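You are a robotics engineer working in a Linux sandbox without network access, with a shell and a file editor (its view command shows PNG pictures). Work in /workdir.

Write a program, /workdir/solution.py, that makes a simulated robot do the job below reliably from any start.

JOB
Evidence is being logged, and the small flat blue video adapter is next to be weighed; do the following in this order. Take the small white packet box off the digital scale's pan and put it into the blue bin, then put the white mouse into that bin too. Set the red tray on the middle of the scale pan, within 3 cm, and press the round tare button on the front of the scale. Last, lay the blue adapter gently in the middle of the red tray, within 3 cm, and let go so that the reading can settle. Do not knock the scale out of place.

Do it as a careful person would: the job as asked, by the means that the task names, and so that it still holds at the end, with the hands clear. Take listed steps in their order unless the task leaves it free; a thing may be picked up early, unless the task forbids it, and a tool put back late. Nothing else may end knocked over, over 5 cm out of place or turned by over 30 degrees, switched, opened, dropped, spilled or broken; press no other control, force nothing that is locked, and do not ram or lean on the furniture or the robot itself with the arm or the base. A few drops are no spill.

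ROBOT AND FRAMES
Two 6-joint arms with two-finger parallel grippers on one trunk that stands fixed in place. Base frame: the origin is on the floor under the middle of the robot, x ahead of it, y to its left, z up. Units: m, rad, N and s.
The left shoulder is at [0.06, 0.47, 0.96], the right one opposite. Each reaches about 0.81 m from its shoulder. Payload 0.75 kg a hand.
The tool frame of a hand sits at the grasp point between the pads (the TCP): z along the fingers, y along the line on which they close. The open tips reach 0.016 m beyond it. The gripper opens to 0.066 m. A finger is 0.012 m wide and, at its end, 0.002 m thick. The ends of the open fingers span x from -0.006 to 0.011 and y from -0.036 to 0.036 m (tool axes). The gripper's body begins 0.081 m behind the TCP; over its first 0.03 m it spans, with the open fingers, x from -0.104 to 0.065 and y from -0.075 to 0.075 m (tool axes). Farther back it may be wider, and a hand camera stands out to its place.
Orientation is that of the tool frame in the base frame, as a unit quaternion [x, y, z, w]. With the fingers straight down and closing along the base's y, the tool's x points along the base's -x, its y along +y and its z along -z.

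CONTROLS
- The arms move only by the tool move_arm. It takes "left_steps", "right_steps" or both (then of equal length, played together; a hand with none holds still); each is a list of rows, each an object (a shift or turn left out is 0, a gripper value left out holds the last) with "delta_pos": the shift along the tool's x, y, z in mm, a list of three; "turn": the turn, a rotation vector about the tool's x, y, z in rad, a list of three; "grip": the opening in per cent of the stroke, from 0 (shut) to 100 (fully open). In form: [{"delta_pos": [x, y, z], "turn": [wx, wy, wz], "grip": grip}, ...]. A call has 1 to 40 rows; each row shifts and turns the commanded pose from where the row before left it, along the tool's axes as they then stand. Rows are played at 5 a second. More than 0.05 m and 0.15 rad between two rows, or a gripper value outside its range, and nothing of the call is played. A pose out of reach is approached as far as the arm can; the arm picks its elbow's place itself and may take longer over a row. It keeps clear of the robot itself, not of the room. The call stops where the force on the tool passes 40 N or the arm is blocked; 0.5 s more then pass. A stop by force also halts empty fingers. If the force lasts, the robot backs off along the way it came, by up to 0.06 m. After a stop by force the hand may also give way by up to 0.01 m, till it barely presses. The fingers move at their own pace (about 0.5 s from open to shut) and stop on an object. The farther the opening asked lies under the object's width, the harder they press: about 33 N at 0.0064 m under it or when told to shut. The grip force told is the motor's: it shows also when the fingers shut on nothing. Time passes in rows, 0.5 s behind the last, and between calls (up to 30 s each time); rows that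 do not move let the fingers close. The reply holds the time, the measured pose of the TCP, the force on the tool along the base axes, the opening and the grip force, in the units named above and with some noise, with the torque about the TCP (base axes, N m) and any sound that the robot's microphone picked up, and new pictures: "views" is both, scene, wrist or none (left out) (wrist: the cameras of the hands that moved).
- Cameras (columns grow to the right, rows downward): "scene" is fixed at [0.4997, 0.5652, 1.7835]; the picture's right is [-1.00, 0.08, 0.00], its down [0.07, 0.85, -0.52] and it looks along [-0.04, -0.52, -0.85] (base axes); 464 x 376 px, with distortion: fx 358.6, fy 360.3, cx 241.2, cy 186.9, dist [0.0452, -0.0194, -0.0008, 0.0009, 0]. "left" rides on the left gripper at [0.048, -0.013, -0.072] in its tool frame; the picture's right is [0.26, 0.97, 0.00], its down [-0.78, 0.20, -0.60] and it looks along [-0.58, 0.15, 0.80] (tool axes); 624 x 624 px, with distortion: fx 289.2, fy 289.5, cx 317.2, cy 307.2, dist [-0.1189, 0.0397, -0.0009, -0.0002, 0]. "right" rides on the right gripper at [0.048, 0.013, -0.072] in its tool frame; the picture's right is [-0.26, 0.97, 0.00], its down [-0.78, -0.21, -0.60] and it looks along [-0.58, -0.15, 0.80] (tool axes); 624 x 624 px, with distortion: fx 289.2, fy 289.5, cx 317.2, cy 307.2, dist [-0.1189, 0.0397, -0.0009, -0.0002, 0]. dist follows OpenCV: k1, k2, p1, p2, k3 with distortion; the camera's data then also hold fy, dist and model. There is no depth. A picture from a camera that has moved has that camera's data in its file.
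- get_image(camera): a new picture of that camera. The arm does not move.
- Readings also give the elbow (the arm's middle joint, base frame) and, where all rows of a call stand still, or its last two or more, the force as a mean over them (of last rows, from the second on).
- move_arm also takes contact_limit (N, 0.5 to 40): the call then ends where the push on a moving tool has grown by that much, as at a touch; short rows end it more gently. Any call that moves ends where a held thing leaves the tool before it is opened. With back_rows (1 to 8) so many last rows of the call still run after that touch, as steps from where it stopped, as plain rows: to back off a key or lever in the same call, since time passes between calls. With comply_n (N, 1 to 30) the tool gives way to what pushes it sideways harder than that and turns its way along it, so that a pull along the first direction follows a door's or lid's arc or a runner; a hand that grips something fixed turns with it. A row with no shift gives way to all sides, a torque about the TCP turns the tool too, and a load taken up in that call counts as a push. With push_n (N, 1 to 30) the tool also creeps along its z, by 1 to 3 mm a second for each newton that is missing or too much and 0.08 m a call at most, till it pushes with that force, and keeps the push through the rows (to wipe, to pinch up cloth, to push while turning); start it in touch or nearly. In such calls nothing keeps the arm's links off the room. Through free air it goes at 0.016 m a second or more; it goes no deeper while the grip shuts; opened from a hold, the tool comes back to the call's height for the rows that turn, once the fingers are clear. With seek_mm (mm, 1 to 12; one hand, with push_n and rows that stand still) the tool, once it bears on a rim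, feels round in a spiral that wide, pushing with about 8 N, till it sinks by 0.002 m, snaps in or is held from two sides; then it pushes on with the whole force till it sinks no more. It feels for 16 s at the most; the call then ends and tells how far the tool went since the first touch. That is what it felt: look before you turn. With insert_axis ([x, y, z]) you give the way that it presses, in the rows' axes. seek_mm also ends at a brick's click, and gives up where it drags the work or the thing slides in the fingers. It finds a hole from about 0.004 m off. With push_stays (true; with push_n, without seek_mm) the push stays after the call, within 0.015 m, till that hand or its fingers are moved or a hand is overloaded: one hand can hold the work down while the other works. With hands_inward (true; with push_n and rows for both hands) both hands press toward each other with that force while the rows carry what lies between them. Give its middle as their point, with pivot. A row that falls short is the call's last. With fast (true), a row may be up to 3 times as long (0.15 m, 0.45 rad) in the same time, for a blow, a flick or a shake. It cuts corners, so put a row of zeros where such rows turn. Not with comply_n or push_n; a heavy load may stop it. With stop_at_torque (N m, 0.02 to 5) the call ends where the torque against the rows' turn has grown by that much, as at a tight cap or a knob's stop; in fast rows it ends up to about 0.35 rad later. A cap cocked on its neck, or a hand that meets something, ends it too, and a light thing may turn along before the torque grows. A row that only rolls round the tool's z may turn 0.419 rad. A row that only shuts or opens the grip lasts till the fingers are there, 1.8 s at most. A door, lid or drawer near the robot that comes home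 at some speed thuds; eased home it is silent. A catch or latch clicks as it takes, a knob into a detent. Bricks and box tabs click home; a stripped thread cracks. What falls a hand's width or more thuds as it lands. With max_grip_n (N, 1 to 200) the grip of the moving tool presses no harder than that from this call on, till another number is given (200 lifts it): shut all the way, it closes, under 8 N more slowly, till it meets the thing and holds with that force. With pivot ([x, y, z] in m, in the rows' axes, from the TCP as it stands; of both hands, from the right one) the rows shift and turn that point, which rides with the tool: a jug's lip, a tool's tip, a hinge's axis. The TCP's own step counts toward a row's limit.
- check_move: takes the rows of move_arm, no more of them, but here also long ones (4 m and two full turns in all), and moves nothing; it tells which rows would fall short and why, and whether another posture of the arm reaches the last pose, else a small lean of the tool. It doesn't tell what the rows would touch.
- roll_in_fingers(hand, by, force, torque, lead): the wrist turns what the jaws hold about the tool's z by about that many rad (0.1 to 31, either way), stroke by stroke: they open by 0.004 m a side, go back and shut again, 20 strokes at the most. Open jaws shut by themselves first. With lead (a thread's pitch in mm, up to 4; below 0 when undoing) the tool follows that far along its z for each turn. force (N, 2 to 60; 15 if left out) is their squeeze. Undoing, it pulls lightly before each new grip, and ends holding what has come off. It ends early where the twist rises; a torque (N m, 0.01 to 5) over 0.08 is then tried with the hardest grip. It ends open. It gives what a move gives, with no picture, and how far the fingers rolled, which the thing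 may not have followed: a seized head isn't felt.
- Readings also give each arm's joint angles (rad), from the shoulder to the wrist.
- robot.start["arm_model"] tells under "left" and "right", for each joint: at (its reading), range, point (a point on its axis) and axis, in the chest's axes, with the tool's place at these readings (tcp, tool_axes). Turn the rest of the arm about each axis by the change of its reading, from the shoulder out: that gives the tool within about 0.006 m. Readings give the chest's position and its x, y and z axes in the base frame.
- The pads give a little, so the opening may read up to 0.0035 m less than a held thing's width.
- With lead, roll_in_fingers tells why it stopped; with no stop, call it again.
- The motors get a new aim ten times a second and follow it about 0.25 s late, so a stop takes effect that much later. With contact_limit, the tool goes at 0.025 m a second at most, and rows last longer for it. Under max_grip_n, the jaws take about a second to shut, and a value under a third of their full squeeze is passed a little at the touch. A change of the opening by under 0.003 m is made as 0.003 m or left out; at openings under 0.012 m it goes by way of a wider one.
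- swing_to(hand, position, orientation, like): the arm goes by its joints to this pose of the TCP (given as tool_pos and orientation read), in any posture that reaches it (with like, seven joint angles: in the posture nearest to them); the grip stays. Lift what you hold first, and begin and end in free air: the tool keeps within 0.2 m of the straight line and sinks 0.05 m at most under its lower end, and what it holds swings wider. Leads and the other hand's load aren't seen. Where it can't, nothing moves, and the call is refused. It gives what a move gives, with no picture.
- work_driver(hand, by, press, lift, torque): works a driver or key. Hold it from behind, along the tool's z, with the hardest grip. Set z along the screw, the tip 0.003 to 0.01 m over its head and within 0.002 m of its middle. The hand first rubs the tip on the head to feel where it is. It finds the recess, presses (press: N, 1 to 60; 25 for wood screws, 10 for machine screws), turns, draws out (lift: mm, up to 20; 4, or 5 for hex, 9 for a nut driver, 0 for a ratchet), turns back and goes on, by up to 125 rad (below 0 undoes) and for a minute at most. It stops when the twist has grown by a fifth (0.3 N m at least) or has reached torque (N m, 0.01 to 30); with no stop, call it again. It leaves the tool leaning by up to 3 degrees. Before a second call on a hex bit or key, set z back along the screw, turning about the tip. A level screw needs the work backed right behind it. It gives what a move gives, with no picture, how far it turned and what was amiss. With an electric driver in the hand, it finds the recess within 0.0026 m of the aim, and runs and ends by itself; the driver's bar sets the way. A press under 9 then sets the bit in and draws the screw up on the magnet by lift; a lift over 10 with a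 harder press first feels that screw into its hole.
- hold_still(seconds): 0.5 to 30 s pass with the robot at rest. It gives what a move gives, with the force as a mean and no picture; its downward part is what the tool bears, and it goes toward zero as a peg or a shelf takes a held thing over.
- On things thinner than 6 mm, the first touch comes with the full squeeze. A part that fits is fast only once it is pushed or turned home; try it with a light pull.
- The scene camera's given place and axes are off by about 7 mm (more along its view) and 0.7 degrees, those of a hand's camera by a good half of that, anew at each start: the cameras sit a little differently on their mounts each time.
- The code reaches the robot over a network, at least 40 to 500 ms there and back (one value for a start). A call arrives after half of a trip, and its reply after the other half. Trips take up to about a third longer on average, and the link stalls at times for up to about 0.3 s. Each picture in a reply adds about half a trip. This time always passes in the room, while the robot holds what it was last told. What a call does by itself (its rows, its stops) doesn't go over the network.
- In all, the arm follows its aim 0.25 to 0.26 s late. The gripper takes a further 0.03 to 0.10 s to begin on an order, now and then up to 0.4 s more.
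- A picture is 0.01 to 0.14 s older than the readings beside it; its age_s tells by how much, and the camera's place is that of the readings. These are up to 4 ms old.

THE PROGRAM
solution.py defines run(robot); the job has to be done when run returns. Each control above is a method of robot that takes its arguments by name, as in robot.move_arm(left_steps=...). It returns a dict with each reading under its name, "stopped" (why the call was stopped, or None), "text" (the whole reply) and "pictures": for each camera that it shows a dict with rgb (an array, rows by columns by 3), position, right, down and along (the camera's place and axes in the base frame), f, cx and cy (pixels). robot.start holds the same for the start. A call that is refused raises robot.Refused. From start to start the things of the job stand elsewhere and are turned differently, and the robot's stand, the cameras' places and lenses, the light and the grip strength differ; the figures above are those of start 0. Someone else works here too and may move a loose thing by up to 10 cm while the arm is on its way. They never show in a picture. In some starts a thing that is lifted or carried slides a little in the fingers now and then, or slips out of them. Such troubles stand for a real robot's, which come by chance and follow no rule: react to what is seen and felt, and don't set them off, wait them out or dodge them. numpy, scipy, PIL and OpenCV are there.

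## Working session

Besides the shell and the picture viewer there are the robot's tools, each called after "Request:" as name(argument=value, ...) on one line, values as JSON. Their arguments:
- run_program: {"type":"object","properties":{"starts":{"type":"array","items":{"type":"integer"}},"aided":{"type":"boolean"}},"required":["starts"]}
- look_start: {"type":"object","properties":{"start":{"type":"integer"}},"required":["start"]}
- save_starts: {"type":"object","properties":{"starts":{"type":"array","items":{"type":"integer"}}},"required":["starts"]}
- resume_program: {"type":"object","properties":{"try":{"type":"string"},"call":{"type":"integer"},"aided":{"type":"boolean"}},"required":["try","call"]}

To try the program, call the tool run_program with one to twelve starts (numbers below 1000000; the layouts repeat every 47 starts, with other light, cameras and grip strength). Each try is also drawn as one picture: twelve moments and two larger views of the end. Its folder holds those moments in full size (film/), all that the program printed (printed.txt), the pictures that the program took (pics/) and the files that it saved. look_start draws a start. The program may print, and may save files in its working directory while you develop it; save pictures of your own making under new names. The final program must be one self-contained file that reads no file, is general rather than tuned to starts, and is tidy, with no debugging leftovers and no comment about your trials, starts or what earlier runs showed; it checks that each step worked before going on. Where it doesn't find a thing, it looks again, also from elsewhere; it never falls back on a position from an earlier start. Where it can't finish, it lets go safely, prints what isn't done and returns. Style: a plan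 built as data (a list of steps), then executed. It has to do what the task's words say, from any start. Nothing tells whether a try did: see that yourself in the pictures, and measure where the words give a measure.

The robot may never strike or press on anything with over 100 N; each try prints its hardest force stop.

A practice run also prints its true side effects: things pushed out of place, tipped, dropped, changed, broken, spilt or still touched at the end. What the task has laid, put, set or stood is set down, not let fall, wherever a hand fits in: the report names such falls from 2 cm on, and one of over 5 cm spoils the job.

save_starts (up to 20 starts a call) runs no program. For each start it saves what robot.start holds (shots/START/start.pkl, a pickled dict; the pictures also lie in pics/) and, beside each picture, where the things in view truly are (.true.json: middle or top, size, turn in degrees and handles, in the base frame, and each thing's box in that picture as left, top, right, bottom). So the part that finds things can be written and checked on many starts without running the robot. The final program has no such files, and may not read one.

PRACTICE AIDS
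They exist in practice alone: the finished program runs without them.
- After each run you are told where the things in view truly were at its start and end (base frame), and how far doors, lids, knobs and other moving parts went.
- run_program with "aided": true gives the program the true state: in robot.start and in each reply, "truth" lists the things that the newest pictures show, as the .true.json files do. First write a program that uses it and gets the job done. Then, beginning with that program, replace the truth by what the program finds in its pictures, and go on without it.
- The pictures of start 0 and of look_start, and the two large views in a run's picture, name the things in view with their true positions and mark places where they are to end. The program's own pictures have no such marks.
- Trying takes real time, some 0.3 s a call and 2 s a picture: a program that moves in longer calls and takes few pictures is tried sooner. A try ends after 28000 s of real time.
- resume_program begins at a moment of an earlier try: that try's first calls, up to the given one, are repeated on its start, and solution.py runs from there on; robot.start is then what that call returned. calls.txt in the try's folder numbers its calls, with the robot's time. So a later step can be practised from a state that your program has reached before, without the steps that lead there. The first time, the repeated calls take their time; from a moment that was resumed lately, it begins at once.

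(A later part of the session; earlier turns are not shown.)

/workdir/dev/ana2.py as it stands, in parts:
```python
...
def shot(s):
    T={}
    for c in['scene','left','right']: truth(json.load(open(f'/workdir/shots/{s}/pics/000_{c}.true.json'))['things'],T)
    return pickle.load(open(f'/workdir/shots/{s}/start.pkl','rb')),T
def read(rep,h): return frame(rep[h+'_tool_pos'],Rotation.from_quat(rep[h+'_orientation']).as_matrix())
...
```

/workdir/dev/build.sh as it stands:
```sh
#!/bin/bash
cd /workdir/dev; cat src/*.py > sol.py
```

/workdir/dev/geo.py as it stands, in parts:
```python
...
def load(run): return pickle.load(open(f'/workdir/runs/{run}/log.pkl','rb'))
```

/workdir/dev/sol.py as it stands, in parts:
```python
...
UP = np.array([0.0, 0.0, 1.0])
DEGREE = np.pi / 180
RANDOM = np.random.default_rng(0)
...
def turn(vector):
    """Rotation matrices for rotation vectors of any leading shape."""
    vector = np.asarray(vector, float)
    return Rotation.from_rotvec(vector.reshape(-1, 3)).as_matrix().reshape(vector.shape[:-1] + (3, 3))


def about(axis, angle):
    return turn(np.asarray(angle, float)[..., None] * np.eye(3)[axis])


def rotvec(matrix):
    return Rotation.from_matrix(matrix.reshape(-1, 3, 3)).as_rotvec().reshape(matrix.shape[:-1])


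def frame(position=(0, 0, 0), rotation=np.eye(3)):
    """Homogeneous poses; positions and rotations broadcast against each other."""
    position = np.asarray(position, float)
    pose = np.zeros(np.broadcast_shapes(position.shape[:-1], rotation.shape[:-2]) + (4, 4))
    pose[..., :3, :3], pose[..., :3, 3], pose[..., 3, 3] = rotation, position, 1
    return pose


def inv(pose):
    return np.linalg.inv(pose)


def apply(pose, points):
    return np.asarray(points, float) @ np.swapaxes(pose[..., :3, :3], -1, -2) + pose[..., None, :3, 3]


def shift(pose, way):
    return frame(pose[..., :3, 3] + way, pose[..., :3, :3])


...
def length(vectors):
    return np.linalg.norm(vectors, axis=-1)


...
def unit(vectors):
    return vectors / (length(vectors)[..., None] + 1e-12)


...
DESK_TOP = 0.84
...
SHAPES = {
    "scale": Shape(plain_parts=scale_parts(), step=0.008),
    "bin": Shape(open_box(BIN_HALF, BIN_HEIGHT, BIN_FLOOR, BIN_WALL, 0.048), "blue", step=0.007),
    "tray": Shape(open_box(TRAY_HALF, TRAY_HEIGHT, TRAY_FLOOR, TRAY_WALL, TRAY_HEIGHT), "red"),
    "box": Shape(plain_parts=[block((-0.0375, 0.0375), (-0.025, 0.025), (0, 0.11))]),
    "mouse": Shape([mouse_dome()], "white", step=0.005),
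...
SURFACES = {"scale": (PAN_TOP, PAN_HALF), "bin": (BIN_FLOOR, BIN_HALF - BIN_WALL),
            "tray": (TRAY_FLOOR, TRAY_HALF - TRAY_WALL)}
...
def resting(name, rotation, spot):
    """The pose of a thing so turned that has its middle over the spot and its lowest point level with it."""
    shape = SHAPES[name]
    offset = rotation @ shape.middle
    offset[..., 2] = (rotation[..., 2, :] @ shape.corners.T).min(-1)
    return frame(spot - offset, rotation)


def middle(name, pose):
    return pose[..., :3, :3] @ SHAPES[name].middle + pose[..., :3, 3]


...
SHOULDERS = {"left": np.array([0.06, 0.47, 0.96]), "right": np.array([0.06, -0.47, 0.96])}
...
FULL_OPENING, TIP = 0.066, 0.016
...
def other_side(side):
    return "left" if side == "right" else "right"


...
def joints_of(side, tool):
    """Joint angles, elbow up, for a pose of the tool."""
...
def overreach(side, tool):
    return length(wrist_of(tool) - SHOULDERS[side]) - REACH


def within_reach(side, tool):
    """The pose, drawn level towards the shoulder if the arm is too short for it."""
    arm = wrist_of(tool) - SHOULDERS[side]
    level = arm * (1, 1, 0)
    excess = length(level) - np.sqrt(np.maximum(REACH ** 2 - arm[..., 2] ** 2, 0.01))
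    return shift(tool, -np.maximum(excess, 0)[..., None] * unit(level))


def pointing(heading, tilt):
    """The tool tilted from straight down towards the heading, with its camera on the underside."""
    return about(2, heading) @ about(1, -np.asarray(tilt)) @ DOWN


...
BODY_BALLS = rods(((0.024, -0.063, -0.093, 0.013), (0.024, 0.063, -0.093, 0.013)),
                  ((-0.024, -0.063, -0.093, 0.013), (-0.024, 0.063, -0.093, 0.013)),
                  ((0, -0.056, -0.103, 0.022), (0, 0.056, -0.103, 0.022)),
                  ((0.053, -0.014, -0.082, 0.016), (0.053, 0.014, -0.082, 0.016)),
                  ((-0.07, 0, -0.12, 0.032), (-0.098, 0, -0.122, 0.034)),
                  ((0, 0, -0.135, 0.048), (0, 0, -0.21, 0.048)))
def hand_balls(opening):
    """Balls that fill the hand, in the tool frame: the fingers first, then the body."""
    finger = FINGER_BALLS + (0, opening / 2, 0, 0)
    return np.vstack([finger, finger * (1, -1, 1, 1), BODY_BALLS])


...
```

View /workdir/dev/m1.png

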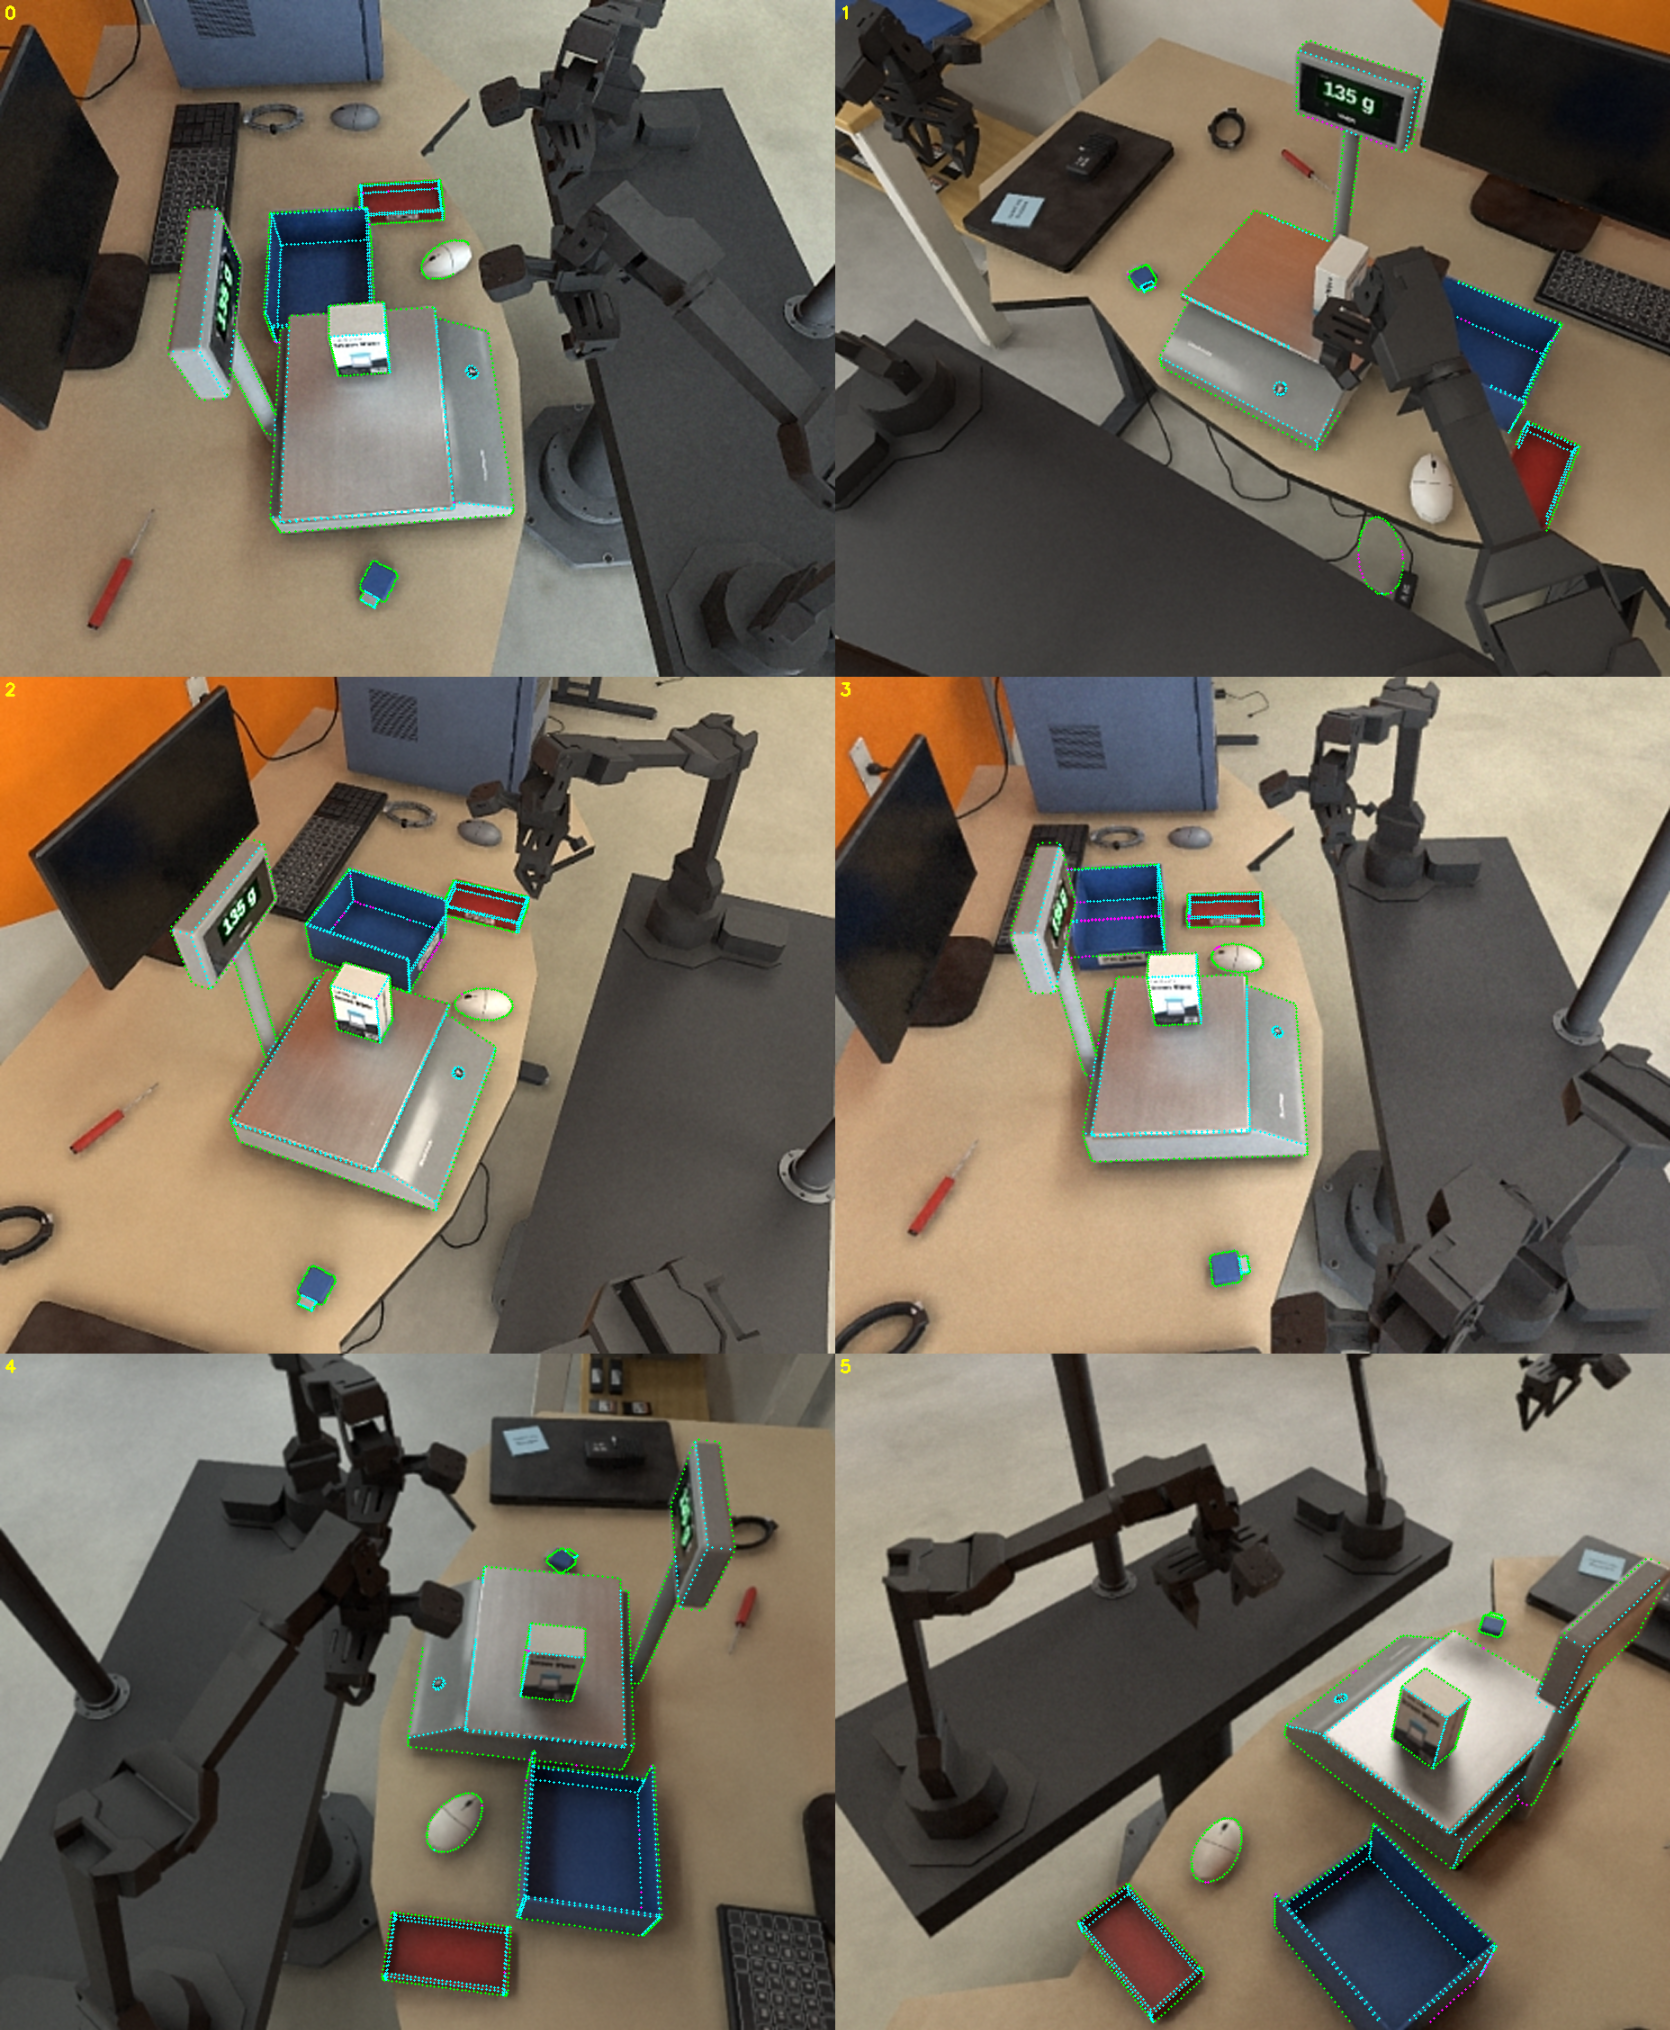

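```bash
cd /workdir/dev; cat > src/g_planning.py <<'E'


# ---------------------------------------------------------------- choosing grasps and places

@dataclass(frozen=True)
class Handling:
    """How a thing may be held and set down."""
    pinches: tuple  # each: the point between the pads, the axis they close on, the play along the thing
    width: float
    tip_depths: tuple  # how far under the thing's top the fingertips may go
    force: float
    lean: float  # the tilt at setting down that begins to matter


HANDLING = {
    "box": Handling((((0, 0, 0.055), 1, 0.02),), 0.05, (0.03, 0.05), 14, 5 * DEGREE),
    "mouse": Handling((((0, -0.003, 0.01), 0, 0.003),), 0.061, (0.034, 0.0345), 25, 10 * DEGREE),
    "tray": Handling(tuple(((0, side * 0.038, 0.015), 1, 0.055) for side in (-1, 1))
                     + tuple(((side * 0.078, 0, 0.015), 0, 0.012) for side in (-1, 1)),
                     0.004, (0.0155, 0.016), 25, 3 * DEGREE),
    "adapter": Handling((((0, 0, 0.008), 0, 0.004),), 0.04, (0.013, 0.0135), 15, 4 * DEGREE),
}
HOVER, LOWERING = 0.065, 0.1


def approach_opening(name):
    return min(FULL_OPENING, HANDLING[name].width + 0.028)


def release_opening(name):
    return min(FULL_OPENING, HANDLING[name].width + 0.012)


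def excess(values, limit, scale):
    return (np.maximum(values - limit, 0) / scale) ** 2


def thing_balls(name):
    points = SHAPES[name].points
    return np.c_[points, 0 * points[:, 0]][::1 + len(points) // 60]


def crowding(places, balls, obstacles, margin, floor=0.0):
    """The cost of balls that ride on the places and come near the obstacles; the floor itself may be touched."""
    points = apply(places, balls[:, :3])
    points[..., 2] = np.maximum(points[..., 2], np.asarray(floor)[..., None] + balls[:, 3] + margin)
    room = points[..., 2] - DESK_TOP
    for name, pose in obstacles.items():
        room = np.minimum(room, SHAPES[name].distance(pose, points, margin + balls[:, 3].max()))
    room = (room - balls[:, 3]).min(-1)
    return excess(-room, -margin, margin / 2) + excess(-room, -0.003, 0.001)


def awkwardness(side, tool):
    """The cost of a posture near the end of the arm's reach or of a joint's range."""
    joints, reach = joints_of(side, tool), overreach(side, tool)
    return (excess(reach, -0.012, 0.012) + excess(reach, 0, 0.001) + excess(-reach, 0.33, 0.02)
            + excess(np.abs(joints[..., 3]), 1.2, 0.3) + excess(np.abs(joints[..., 4] - 1.25), 0.8, 0.05)
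            + excess(np.abs(joints[..., 5]), 2.75, 0.04) + (joints[..., 5] / 4) ** 2)


def backed_off(side, tool, way, distance):
    return within_reach(side, shift(tool, way * distance))


@dataclass
class Transfer:
    """One hand taking a thing to a surface. Its free choices are numbers from -1 to 1."""
    side: str
    name: str
    owner: str
    centred: bool
    hold: np.ndarray = None  # the thing's pose in the tool frame, once it is held
    CHOICES = 13

    def take(self, choices, poses):
        """The grasp, the way back from it and its cost."""
        pinch, flip, tilt, slide, depth, back = choices.T[:6]
        handling, pose = HANDLING[self.name], poses[self.name]
        index = np.minimum((pinch + 1) / 2 * len(handling.pinches), len(handling.pinches) - 1).astype(int)
        point, axis, play = (np.array(column)[index] for column in zip(*handling.pinches))
        closing = (pose[..., :3, :3] @ np.eye(3)[axis][..., None])[..., 0]
        heading = np.arctan2(closing[:, 1], closing[:, 0]) + np.where(flip > 0, 0.5, -0.5) * np.pi
        tilt = (20 + 50 * tilt) * DEGREE
        rotation = pointing(heading, tilt)
        heights = apply(pose, SHAPES[self.name].corners)[..., 2]
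        spot = apply(pose, point[:, None])[:, 0] + (slide * play)[:, None] * about(2, heading)[..., 0]
        spot -= 0.008 * rotation[..., 2]
        spot[:, 2] = (heights.max(-1) - np.interp(depth, (-1, 1), handling.tip_depths)
                      + 0.005 * np.abs(np.sin(tilt)) + TIP * np.cos(tilt))
        tool = frame(spot, rotation)
        way = unit(UP * (1 - back[:, None]) - rotation[..., 2] * (1 + back[:, None]))
        cost = (tilt / 0.7) ** 2 + slide ** 2 + 0.2 * (1 - depth) + 0.2 * (1 - back) + 2.0 * (index > 1)
        cost += excess(np.abs(closing[:, 2]), 0.3, 0.01)
        cost += self.passage(tool, way, (0, 0.03, HOVER), approach_opening(self.name), poses, heights.min(-1))
        return tool, way, cost

    def passage(self, tool, way, distances, opening, poses, floor, hold=None):
        """The cost of the hand, and of what it holds, on the last stretch to a pose."""
        balls = hand_balls(opening)
        fingers, body = balls[:-len(BODY_BALLS)], balls[-len(BODY_BALLS):]
        others = {name: pose for name, pose in poses.items() if name != self.name}
        cost = awkwardness(self.side, tool) + excess(overreach(self.side, shift(tool, way * 0.04)), 0.002, 0.002)
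        worst = 0
        for distance in distances:
            place = backed_off(self.side, tool, way, distance)
            here = crowding(place, body, poses, 0.016) + crowding(place, fingers, others, 0.009, floor)
            if hold is not None:
                here += crowding(place @ hold, thing_balls(self.name), others, 0.012, floor)
            worst = np.maximum(worst, here)
        return cost + worst

    def put(self, choices, poses, hold):
        """The thing's pose at letting go, the way back from there and the cost; poses gets its pose at rest."""
        x, y, yaw, pitch, roll, drop, back = choices.T[6:]
        handling, shape = HANDLING[self.name], SHAPES[self.name]
        height, half = SURFACES[self.owner]
        surface = poses[self.owner] @ frame(height * UP)
        offset = np.c_[x, y] * (0.016 if self.centred else half)
        spot = apply(surface, np.c_[offset, 0 * x][:, None])[:, 0]
        level = about(2, yaw * 1.1 * np.pi) @ rest_of(poses[self.name])
        lean, drop = 3 * handling.lean * np.c_[pitch, roll, 0 * x], 0.012 * np.maximum(drop, 0)
        pose = resting(self.name, turn(lean) @ level, spot + drop[:, None] * UP)
        poses[self.name] = resting(self.name, level, spot)
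        tool = pose @ inv(hold)
        way = unit(UP * (1 - back[:, None]) - tool[:, :3, 2] * (1 + back[:, None]))
        spare = (half - np.abs(apply(inv(surface) @ pose, shape.corners)[..., :2]).max(1)).min(1)
        tips = apply(tool, hand_balls(release_opening(self.name))[:, :3])[..., 2].min(1) - 0.0025 - spot[:, 2]
        cost = (length(lean) / handling.lean) ** 2 + (drop / 0.005) ** 2 + excess(-tips, 0, 0.001) + 0.1 * (1 + back)
        cost += excess(-spare, -0.012, 0.005) + self.centred * (length(offset) / 0.006) ** 2
        cost += self.passage(tool, way, (0, 0.03, 0.06, LOWERING), release_opening(self.name), poses, spot[:, 2], hold)
        return pose, way, cost


def rest_of(pose):
    """The rotation that rests a thing on the side that is lowest now."""
    upward = pose.reshape(-1, 4, 4)[0, 2, :3]
    axis = np.eye(3)[np.abs(upward).argmax()] * np.sign(upward[np.abs(upward).argmax()])
    return about(0, np.pi) if axis[2] < 0 else turn(np.cross(axis, UP) * np.pi / 2)


@dataclass
class Course:
    """What was chosen for a transfer: the grasp, the thing's pose at letting go, and the ways back from both."""
    side: str
    owner: str
    cost: float
    grasp: np.ndarray
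    grasp_way: np.ndarray
    target: np.ndarray
    target_way: np.ndarray


def play_through(transfers, choices, poses):
    """The cost of each row of choices for transfers done one after the other, and the courses of the first."""
    poses, total, first = dict(poses), 0, None
    for transfer, own in zip(transfers, np.split(choices, len(transfers), axis=1)):
        grasp, grasp_way, cost, hold = np.zeros((len(own), 4, 4)), np.zeros((len(own), 3)), 0, transfer.hold
        if hold is None:
            grasp, grasp_way, cost = transfer.take(own, poses)
            hold = inv(grasp) @ poses[transfer.name]
        if transfer.name != transfers[0].name:
            cost = np.minimum(cost, 30)
        target, target_way, put_cost = transfer.put(own, poses, hold)
        total = total + cost + put_cost
        first = first or (grasp, grasp_way, target, target_way)
    return total, first


def best_course(transfers, poses):
    """The first of the transfers, as a random search over the choices of all of them finds it best."""
    size = Transfer.CHOICES
    choices = RANDOM.uniform(-1, 1, (2000, size * len(transfers)))
    choices *= np.tile([1, 1, 1, 1, 1, 1, 0.6, 0.6, 1, 0.4, 0.4, 0.5, 1], len(transfers))
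    costs = play_through(transfers, choices, poses)[0]
    rounds = 16 * len(transfers) + 6
    for count, step in zip(np.geomspace(80, 3, rounds).astype(int), np.geomspace(0.5, 0.04, rounds)):
        order = np.argsort(costs)[:count]
        choices, costs = choices[order], costs[order]
        shape = (count, 400 // count, choices.shape[1])
        change = RANDOM.normal(size=shape) * step * RANDOM.lognormal(0, 0.8, shape[:2] + (1,))
        tries = np.clip(choices[:, None] + change * (RANDOM.random(shape) < 3.5 / shape[2]), -1, 1)
        tried = play_through(transfers, tries.reshape(-1, shape[2]), poses)[0].reshape(shape[:2])
        better = tried.min(1) < costs
        choices[better], costs[better] = tries[np.arange(count), tried.argmin(1)][better], tried.min(1)[better]
    first = play_through(transfers, choices[[costs.argmin()]], poses)[1]
    return Course(transfers[0].side, transfers[0].owner, costs.min(), *(part[0] for part in first))
E
bash build.sh; cat > u3.py <<'E'
from ana2 import *
import sys
def desc(c,name,poses):
    t=np.degrees(np.arccos(-c.grasp[2,2]));hold=inv(c.grasp)@poses[name];tool=c.target@inv(hold)
    low=apply(c.target,SHAPES[name].corners)[:,2].min()-(poses[c.owner][2,3]+SURFACES[c.owner][0])
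    return '%s %5.1f t%2.0f l%2.0f d%2.0f'%(c.side[0],c.cost,t,np.degrees(np.arccos(min(1,c.target[2,2]))),low*1000)
def settle(n,c,P): P[n]=resting(n,about(2,np.arctan2(c.target[1,0],c.target[0,0])),np.r_[middle(n,c.target)[:2],P[c.owner][2,3]+SURFACES[c.owner][0]])
for s in eval(sys.argv[1]):
    st,P=shot(s);t=time.time();out='%2d '%s
    if len(P)<6: print(s,'missing');continue
    for n,o,ce in(('box','bin',False),('mouse','bin',False),('tray','scale',True),('adapter','tray',True)):
        side='left' if n=='adapter' else 'right'
        c=best_course([Transfer(side,n,o,ce)],P);out+='| %s '%n[:3]+desc(c,n,P)
        if c.cost>12:
            opts=[best_course([Transfer(a,n,'scale',False),Transfer(other_side(a),n,o,ce)],P) for a in(['left'] if o=='bin' else ['right'])]
            r=opts[0];out+=' R:'+desc(r,n,P)
            if r.cost<c.cost:
                settle(n,r,P);side=other_side(r.side)
                c=best_course([Transfer(side,n,o,ce)],P);out+=' >'+desc(c,n,P)
        if n=='box':
            c=best_course([Transfer(side,n,o,ce),Transfer(side,'mouse',o,ce)],P);out+=' J:'+desc(c,n,P)
        settle(n,c,P)
    print(out,'%.0fs'%(time.time()-t),flush=True)
E
export OMP_NUM_THREADS=1; (timeout 550 python3 u3.py "range(0,8)" > /tmp/a.txt 2>&1 & timeout 550 python3 u3.py "[23,26,30,31,34,40,45,11]" > /tmp/b.txt 2>&1; wait); cat /tmp/a.txt /tmp/b.txt
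```

```text
 0 | box r 2104.9 t70 l 7 d 6 R:l   3.9 t35 l 1 d 1 >r   1.9 t50 l 0 d 0 J:r  22.8 t59 l 6 d 0| mou r   2.9 t22 l 3 d 2| tra r   8.2 t49 l 2 d 0| ada l   0.7 t13 l 0 d 0 23s
 1 | box r   0.6 t29 l 0 d 0 J:r   2.7 t29 l 1 d 1| mou r   0.5 t 5 l 4 d 0| tra r   1.1 t17 l 0 d 0| ada l   1.1 t30 l 1 d 0 12s
 2 | box r   3.7 t59 l 1 d 0 J:r   5.1 t63 l 3 d 1| mou r   0.5 t10 l 5 d 0| tra r   3.7 t45 l 0 d 0| ada l   0.9 t17 l 0 d 0 13s
 3 | box r   3.8 t63 l 2 d 1 J:r  11.8 t56 l 4 d 5| mou r   4.4 t 5 l12 d 0| tra r   2.0 t38 l 0 d 0| ada l   0.4 t11 l 0 d 0 12s
 4 | box r   3.8 t64 l 2 d 0 J:r   9.9 t62 l 4 d 0| mou r   3.0 t12 l 8 d 3| tra r   1.9 t38 l 1 d 0| ada l   0.4 t11 l 0 d 0 13s
 5 | box r   3.5 t61 l 2 d 0 J:r   5.5 t62 l 1 d 2| mou r   0.8 t 8 l 6 d 0| tra r   3.8 t44 l 0 d 0| ada l   0.8 t19 l 1 d 0 14s
 6 | box r 2105.0 t70 l 8 d 1 R:l   3.3 t32 l 1 d 0 >r   1.7 t48 l 0 d 0 J:r  37.9 t60 l 3 d 0| mou r  29.2 t27 l12 d 4 R:l  39.3 t30 l11 d 0| tra r   6.8 t50 l 2 d 0| ada l   0.5 t13 l 0 d 0 27s
 7 | box r   3.9 t62 l 2 d 1 J:r  11.8 t64 l 3 d 3| mou r   3.3 t15 l 3 d 0| tra r   3.6 t44 l 0 d 0| ada l   0.7 t17 l 1 d 0 12s
23 | box r   0.6 t29 l 0 d 0 J:r  31.5 t31 l 0 d 0| mou r 117.6 t 0 l 2 d 0 R:l 21011.3 t70 l 5 d 0| tra r   0.8 t18 l 0 d 0| ada l   1.0 t28 l 0 d 0 22s
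26 | box r 2103.9 t70 l 7 d 0 R:l   3.7 t43 l 1 d 0 >r   1.9 t53 l 1 d 0 J:r  14.0 t52 l 4 d 1| mou r   6.9 t30 l14 d 0| tra r  10.7 t47 l 3 d 0| ada l   0.5 t12 l 0 d 0 20s
30 | box r 5505.2 t70 l 5 d 4 R:l   3.1 t14 l 1 d 0 >r   2.1 t52 l 0 d 0 J:r  30.4 t50 l 1 d 0| mou r  12.3 t 4 l21 d 7 R:l  64.7 t13 l 6 d 2| tra r   6.8 t53 l 2 d 0| ada l   0.3 t 4 l 1 d 0 26s
31 | box r 31782.9 t70 l 1 d 0 R:l   5.5 t14 l 1 d 0 >r   3.8 t67 l 0 d 0 J:r  15.0 t65 l 4 d 0| mou r   6.3 t32 l 5 d 5| tra r 837.0 t65 l13 d 9 R:r  10.5 t56 l 4 d 0 >l   0.1 t 1 l 0 d 0| ada l  29.5 t57 l 3 d 5 R:r 299500.7 t54 l 6 d 2 38s
34 | box r 2100.3 t70 l 1 d 0 R:l   3.3 t35 l 0 d 0 >r   1.6 t48 l 0 d 0 J:r   9.6 t50 l 3 d 0| mou r   4.8 t15 l12 d 3| tra r   6.8 t50 l 2 d 0| ada l   0.5 t14 l 0 d 0 19s
40 | box r 5501.3 t70 l 1 d 0 R:l   2.2 t14 l 1 d 0 >r   1.3 t46 l 0 d 0 J:r   6.9 t54 l 2 d 0| mou r   0.9 t11 l 7 d 0| tra r   6.6 t53 l 2 d 1| ada l   4.6 t29 l 1 d 0 22s
45 | box r 21210.2 t70 l 1 d 0 R:l   5.0 t20 l 1 d 0 >r   3.7 t68 l 1 d 0 J:r  28.6 t70 l10 d 0| mou r  12.1 t37 l19 d 8 R:l  21.7 t 8 l 7 d 1| tra r 366.2 t61 l12 d 0 R:r   9.9 t55 l 3 d 0 >l   0.1 t 0 l 0 d 0| ada l   0.7 t13 l 0 d 0 35s
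11 | box r 556.4 t70 l 6 d 2 R:l   1.8 t29 l 1 d 0 >r   0.8 t36 l 0 d 0 J:r   3.4 t36 l 1 d 0| mou r   1.1 t11 l 6 d 0| tra r   3.3 t43 l 1 d 0| ada l   1.0 t20 l 0 d 0 23s
```

```bash
cd /workdir/dev; cat > u4.py <<'E'
from ana2 import *
for run in['004_start0','005_start5','005_start8','005_start13']:
    L=pickle.load(open(f'../runs/{run}/log.pkl','rb'));prev={};D={'left':[],'right':[]}
    for tag,rep,c in L:
        if c is None: continue
        h,p,R=c;qc=joints_of(h,frame(p,R));q=joints_of(h,read(rep,h))
        if h in prev:
            pp,pR=prev[h];w=rotvec(pR.T@R);n=max(1,np.ceil(max(length(p-pp)/0.03,length(w)/0.12)));f=1-1/n
            qb=joints_of(h,frame(pp+(p-pp)*f,pR@turn(w*f)))
            D[h].append(np.r_[qc-q,qc-qb,q,length((p-SHOULDERS[h])[:2])])
        prev[h]=(p,R)
    for h,d in D.items():
        d=np.array(d);o=run+' '+h[0]
        for j in range(6):
            k=np.abs(d[:,6+j])>0.012
            A=np.c_[np.ones(k.sum()),np.sign(d[k,6+j]),d[k,6+j]];y=d[k,j]
            if k.sum()<5: o+=' | -';continue
            w=np.linalg.lstsq(A[:,:2],y,rcond=None)[0];w2=np.linalg.lstsq(A,y,rcond=None)[0]
            o+=' | c%5.1f h%5.1f r%4.1f (v%.2f r%.1f)'%(*(w*1000),1000*np.std(y-A[:,:2]@w),w2[2],1000*np.std(y-A@w2))
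        print(o)
E
python3 u4.py; python3 - <<'E'
import pickle
L=pickle.load(open('/workdir/runs/005_start5/log.pkl','rb'))
print(L[5][1]['text'][:1200])
print([round(b[1]['t']-a[1]['t'],1) for a,b in zip(L,L[1:]) if 't' in a[1] and 't' in b[1]])
E
```

```text
004_start0 l | - | c -2.5 h 16.1 r 6.4 (v0.13 r5.9) | c -4.7 h 15.8 r 7.7 (v0.13 r5.1) | - | c  3.2 h 10.6 r 4.8 (v0.09 r3.9) | c -2.4 h  4.6 r 4.8 (v0.04 r4.5)
004_start0 r | c  3.6 h  3.9 r 1.5 (v0.08 r1.1) | c -7.9 h 17.4 r 5.1 (v-0.05 r4.8) | c  2.3 h  7.7 r 6.3 (v-0.03 r6.2) | - | c -0.6 h  4.0 r 6.6 (v0.12 r5.5) | c  2.2 h  6.8 r 2.6 (v0.02 r2.4)
005_start5 l | c  7.2 h  6.0 r 3.0 (v0.06 r2.4) | c-13.0 h 16.3 r 6.5 (v0.11 r6.0) | c -8.4 h 10.7 r 3.6 (v0.03 r3.5) | c-13.3 h  7.2 r 3.2 (v0.08 r1.9) | c -1.1 h  8.4 r 3.1 (v0.05 r2.6) | c  5.1 h  5.8 r 4.3 (v0.03 r4.0)
005_start5 r | c-98.8 h100.9 r299.2 (v1.66 r294.4) | c  5.0 h 27.4 r62.6 (v0.31 r62.2) | c-16.8 h 22.8 r85.3 (v0.71 r83.2) | c153.0 h 67.3 r502.3 (v2.95 r477.2) | c 42.6 h 45.9 r176.9 (v1.24 r172.1) | c-358.2 h255.3 r750.1 (v1.65 r739.7)
005_start8 l | c -6.2 h  0.2 r 6.8 (v-0.13 r5.5) | c  0.7 h 18.1 r 4.5 (v-0.01 r4.5) | c -6.6 h 12.3 r 5.1 (v-0.09 r4.6) | c 14.1 h  0.3 r 7.3 (v-0.08 r6.9) | c -0.3 h  5.8 r 3.9 (v0.01 r3.9) | c -4.4 h  0.4 r 6.3 (v-0.06 r5.2)
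005_start8 r | c-120.3 h121.6 r378.8 (v2.92 r367.2) | c 31.2 h  6.5 r81.4 (v-0.06 r81.4) | c-20.0 h 24.2 r77.7 (v-0.06 r77.7) | c 29.0 h-49.6 r275.3 (v0.16 r274.9) | c 25.6 h 29.2 r126.6 (v1.15 r121.6) | c-259.9 h181.0 r637.3 (v-0.50 r635.0)
005_start13 l | c -8.6 h  1.7 r 5.6 (v-0.10 r4.7) | c  1.7 h 15.7 r 6.5 (v0.11 r5.9) | c-10.4 h  9.2 r 5.3 (v0.01 r5.3) | c 13.3 h  1.1 r 7.1 (v-0.03 r7.1) | c  3.5 h  6.0 r 5.2 (v0.02 r5.1) | c -5.9 h  0.3 r 9.0 (v-0.05 r8.5)
005_start13 r | c  1.1 h  5.7 r 8.9 (v0.03 r8.9) | c  3.4 h  9.7 r11.5 (v-0.02 r11.5) | c -2.5 h 10.2 r 8.2 (v-0.03 r8.2) | c 10.1 h 23.8 r72.0 (v0.36 r16.0) | c  0.6 h  6.9 r 7.1 (v0.08 r6.6) | c-14.5 h 20.2 r71.5 (v0.34 r28.1)
t: 8.7
left_tool_pos: [0.2739, 0.5507, 1.138]
left_orientation: [-0.001, 1.0, -0.001, -0.006]
left_ft_force: [8.6, 3.8, 3.1]
left_torque: [0.02, -0.2, -0.05]
left_gripper_width: 0.066
left_grasp_force: 0.1
left_joint angles: [-0.36, -0.389, 0.0, 1.7, -0.003, 1.843, -0.358]
left_elbow: [0.0051, 0.4491, 1.26]
right_tool_pos: [0.3262, -0.3159, 1.101]
right_orientation: [-0.142, 0.933, 0.048, 0.326]
right_ft_force: [5.5, 6.3, 6.3]
right_torque: [-0.3, 0.24, -0.11]
right_gripper_width: 0.066
right_grasp_force: 0.1
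right_joint angles: [0.672, -0.567, 0.0, 2.098, -0.276, 0.993, 0.447]
right_elbow: [-0.027, -0.539, 1.2451]
right joints allow a turn about the tool's z of: [2.618, -3.491]
chest position: [0.0001, 0.0001, 0.9601]
chest axes: [[1.0, 0.0, 0.0], [0.0, 1.0, 0.0], [0.0, 0.0, 1.0]]
[1.2, 1.8, 2.0, 1.9, 1.8, 1.1, 0.9, 1.0, 2.6, 2.5, 3.1, 2.5, 1.1, 0.9, 1.3, 2.2, 2.1, 1.1, 1.9, 1.0, 0.9, 1.1, 2.0, 1.9, 1.5, 2.0, 1.1, 0.9, 1.1, 1.7, 1.6, 1.3, 1.9, 0.8, 2.6, 3.1, 2.3, 1.8, 1.6, 1.7, 1.7, 1.6, 1.7, 3.0, 1.9, 2.3, 2.4, 1.1, 1.0, 1.0, 2.6, 1.6, 1.5, 1.9, 1.0, 0.9, 1.1, 1.4, 2.7, 1.7, 2.0, 1.1, 0.9, 1.1]
```

```bash
cd /workdir/dev; python3 - <<'E'
from ana2 import *
for run in['005_start5','005_start8','005_start13']:
    L=pickle.load(open(f'../runs/{run}/log.pkl','rb'));prev={};D={'left':[],'right':[]};shown=0
    for i,(tag,rep,c) in enumerate(L):
        if c is None: continue
        h,p,R=c;qc=joints_of(h,frame(p,R));q=joints_of(h,read(rep,h))
        if np.abs(qc-q).max()>0.06 or rep['stopped']:
            if shown<3: print(run,i,tag,qc,q,rep['stopped'],rep[h+'_ft_force'],rep['text'][:200].replace('\n',' ') if rep['stopped'] else '')
            shown+=1
        elif h in prev:
            pp,pR=prev[h];w=rotvec(pR.T@R);n=max(1,np.ceil(max(length(p-pp)/0.03,length(w)/0.12)));f=1-1/n
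            qb=joints_of(h,frame(pp+(p-pp)*f,pR@turn(w*f)))
            if not shown or h=='left': D[h].append(np.r_[qc-q,qc-qb,q,length((p-SHOULDERS[h])[:2])])
        prev[h]=(p,R)
    d=np.array(D['right']);o=run+' %d'%len(d)
    for j in range(6):
        k=np.abs(d[:,6+j])>0.012
        A=np.c_[np.ones(k.sum()),np.sign(d[k,6+j])];y=d[k,j];w=np.linalg.lstsq(A,y,rcond=None)[0]
        o+=' | c%5.1f h%5.1f r%4.1f'%(*(w*1000),1000*np.std(y-A@w))
    print(o)
E
```

```text
005_start5 33 mouse [ 0.389 -0.027  2.377  1.093  0.283 -1.387] [ 0.627 -0.024  2.403 -0.917  0.069  0.966] None [7.8, 5.4, -1.5] 
005_start5 34 mouse [ 0.059  0.305  1.916  0.83   1.053 -1.989] [ 0.616 -0.024  2.404 -0.746  0.056  0.774] None [8.1, 5.9, -1.9] 
005_start5 35 mouse [ 0.573  0.353  1.667  0.     1.121 -0.212] [ 0.632  0.376  1.674 -0.011  1.049  0.846] None [-10.6, -6.6, -2.4] 
005_start5 30 | c  5.5 h  1.7 r 5.2 | c -0.4 h 14.1 r 5.0 | c -3.8 h  9.8 r 4.7 | c-13.9 h  1.5 r 7.8 | c  2.2 h  5.6 r 4.2 | c 10.2 h  2.7 r 7.7
005_start8 34 mouse [ 0.415  0.267  1.969  0.925  0.828 -1.781] [ 0.88   0.095  2.263 -0.475  0.109  0.524] None [6.6, 8.4, -4.4] 
005_start8 35 mouse [0.847 0.474 1.493 0.    1.175 0.061] [ 0.884  0.5    1.495 -0.006  1.138  0.851] None [-11.9, -12.5, -1.6] 
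005_start8 36 mouse [0.889 0.483 1.338 0.    1.321 1.413] [0.881 0.539 1.302 0.    1.295 2.164] None [-11.5, -13.7, -3.8] 
005_start8 31 | c  2.2 h  2.4 r 4.1 | c -0.8 h 15.1 r 5.3 | c -4.2 h  8.3 r 8.5 | c -5.4 h  5.2 r 8.4 | c  0.5 h  4.1 r 5.8 | c  4.0 h  3.6 r 7.5
005_start13 33 mouse [ 0.725  0.17   2.159  0.328  0.121 -0.372] [ 0.757  0.192  2.147 -0.044  0.119  0.047] None [9.7, 9.7, -3.8] 
005_start13 37 park [ 0.322 -0.147  1.594  0.     1.695  0.322] [ 0.35  -0.156  1.611  0.007  1.688  0.386] None [10.1, 4.5, 4.1] 
005_start13 30 | c  4.6 h  2.6 r 3.8 | c -2.2 h 13.1 r 5.6 | c -1.6 h  9.4 r 4.7 | c -9.9 h  3.3 r 4.4 | c -0.8 h  6.2 r 4.4 | c  6.9 h  3.7 r 4.5
```

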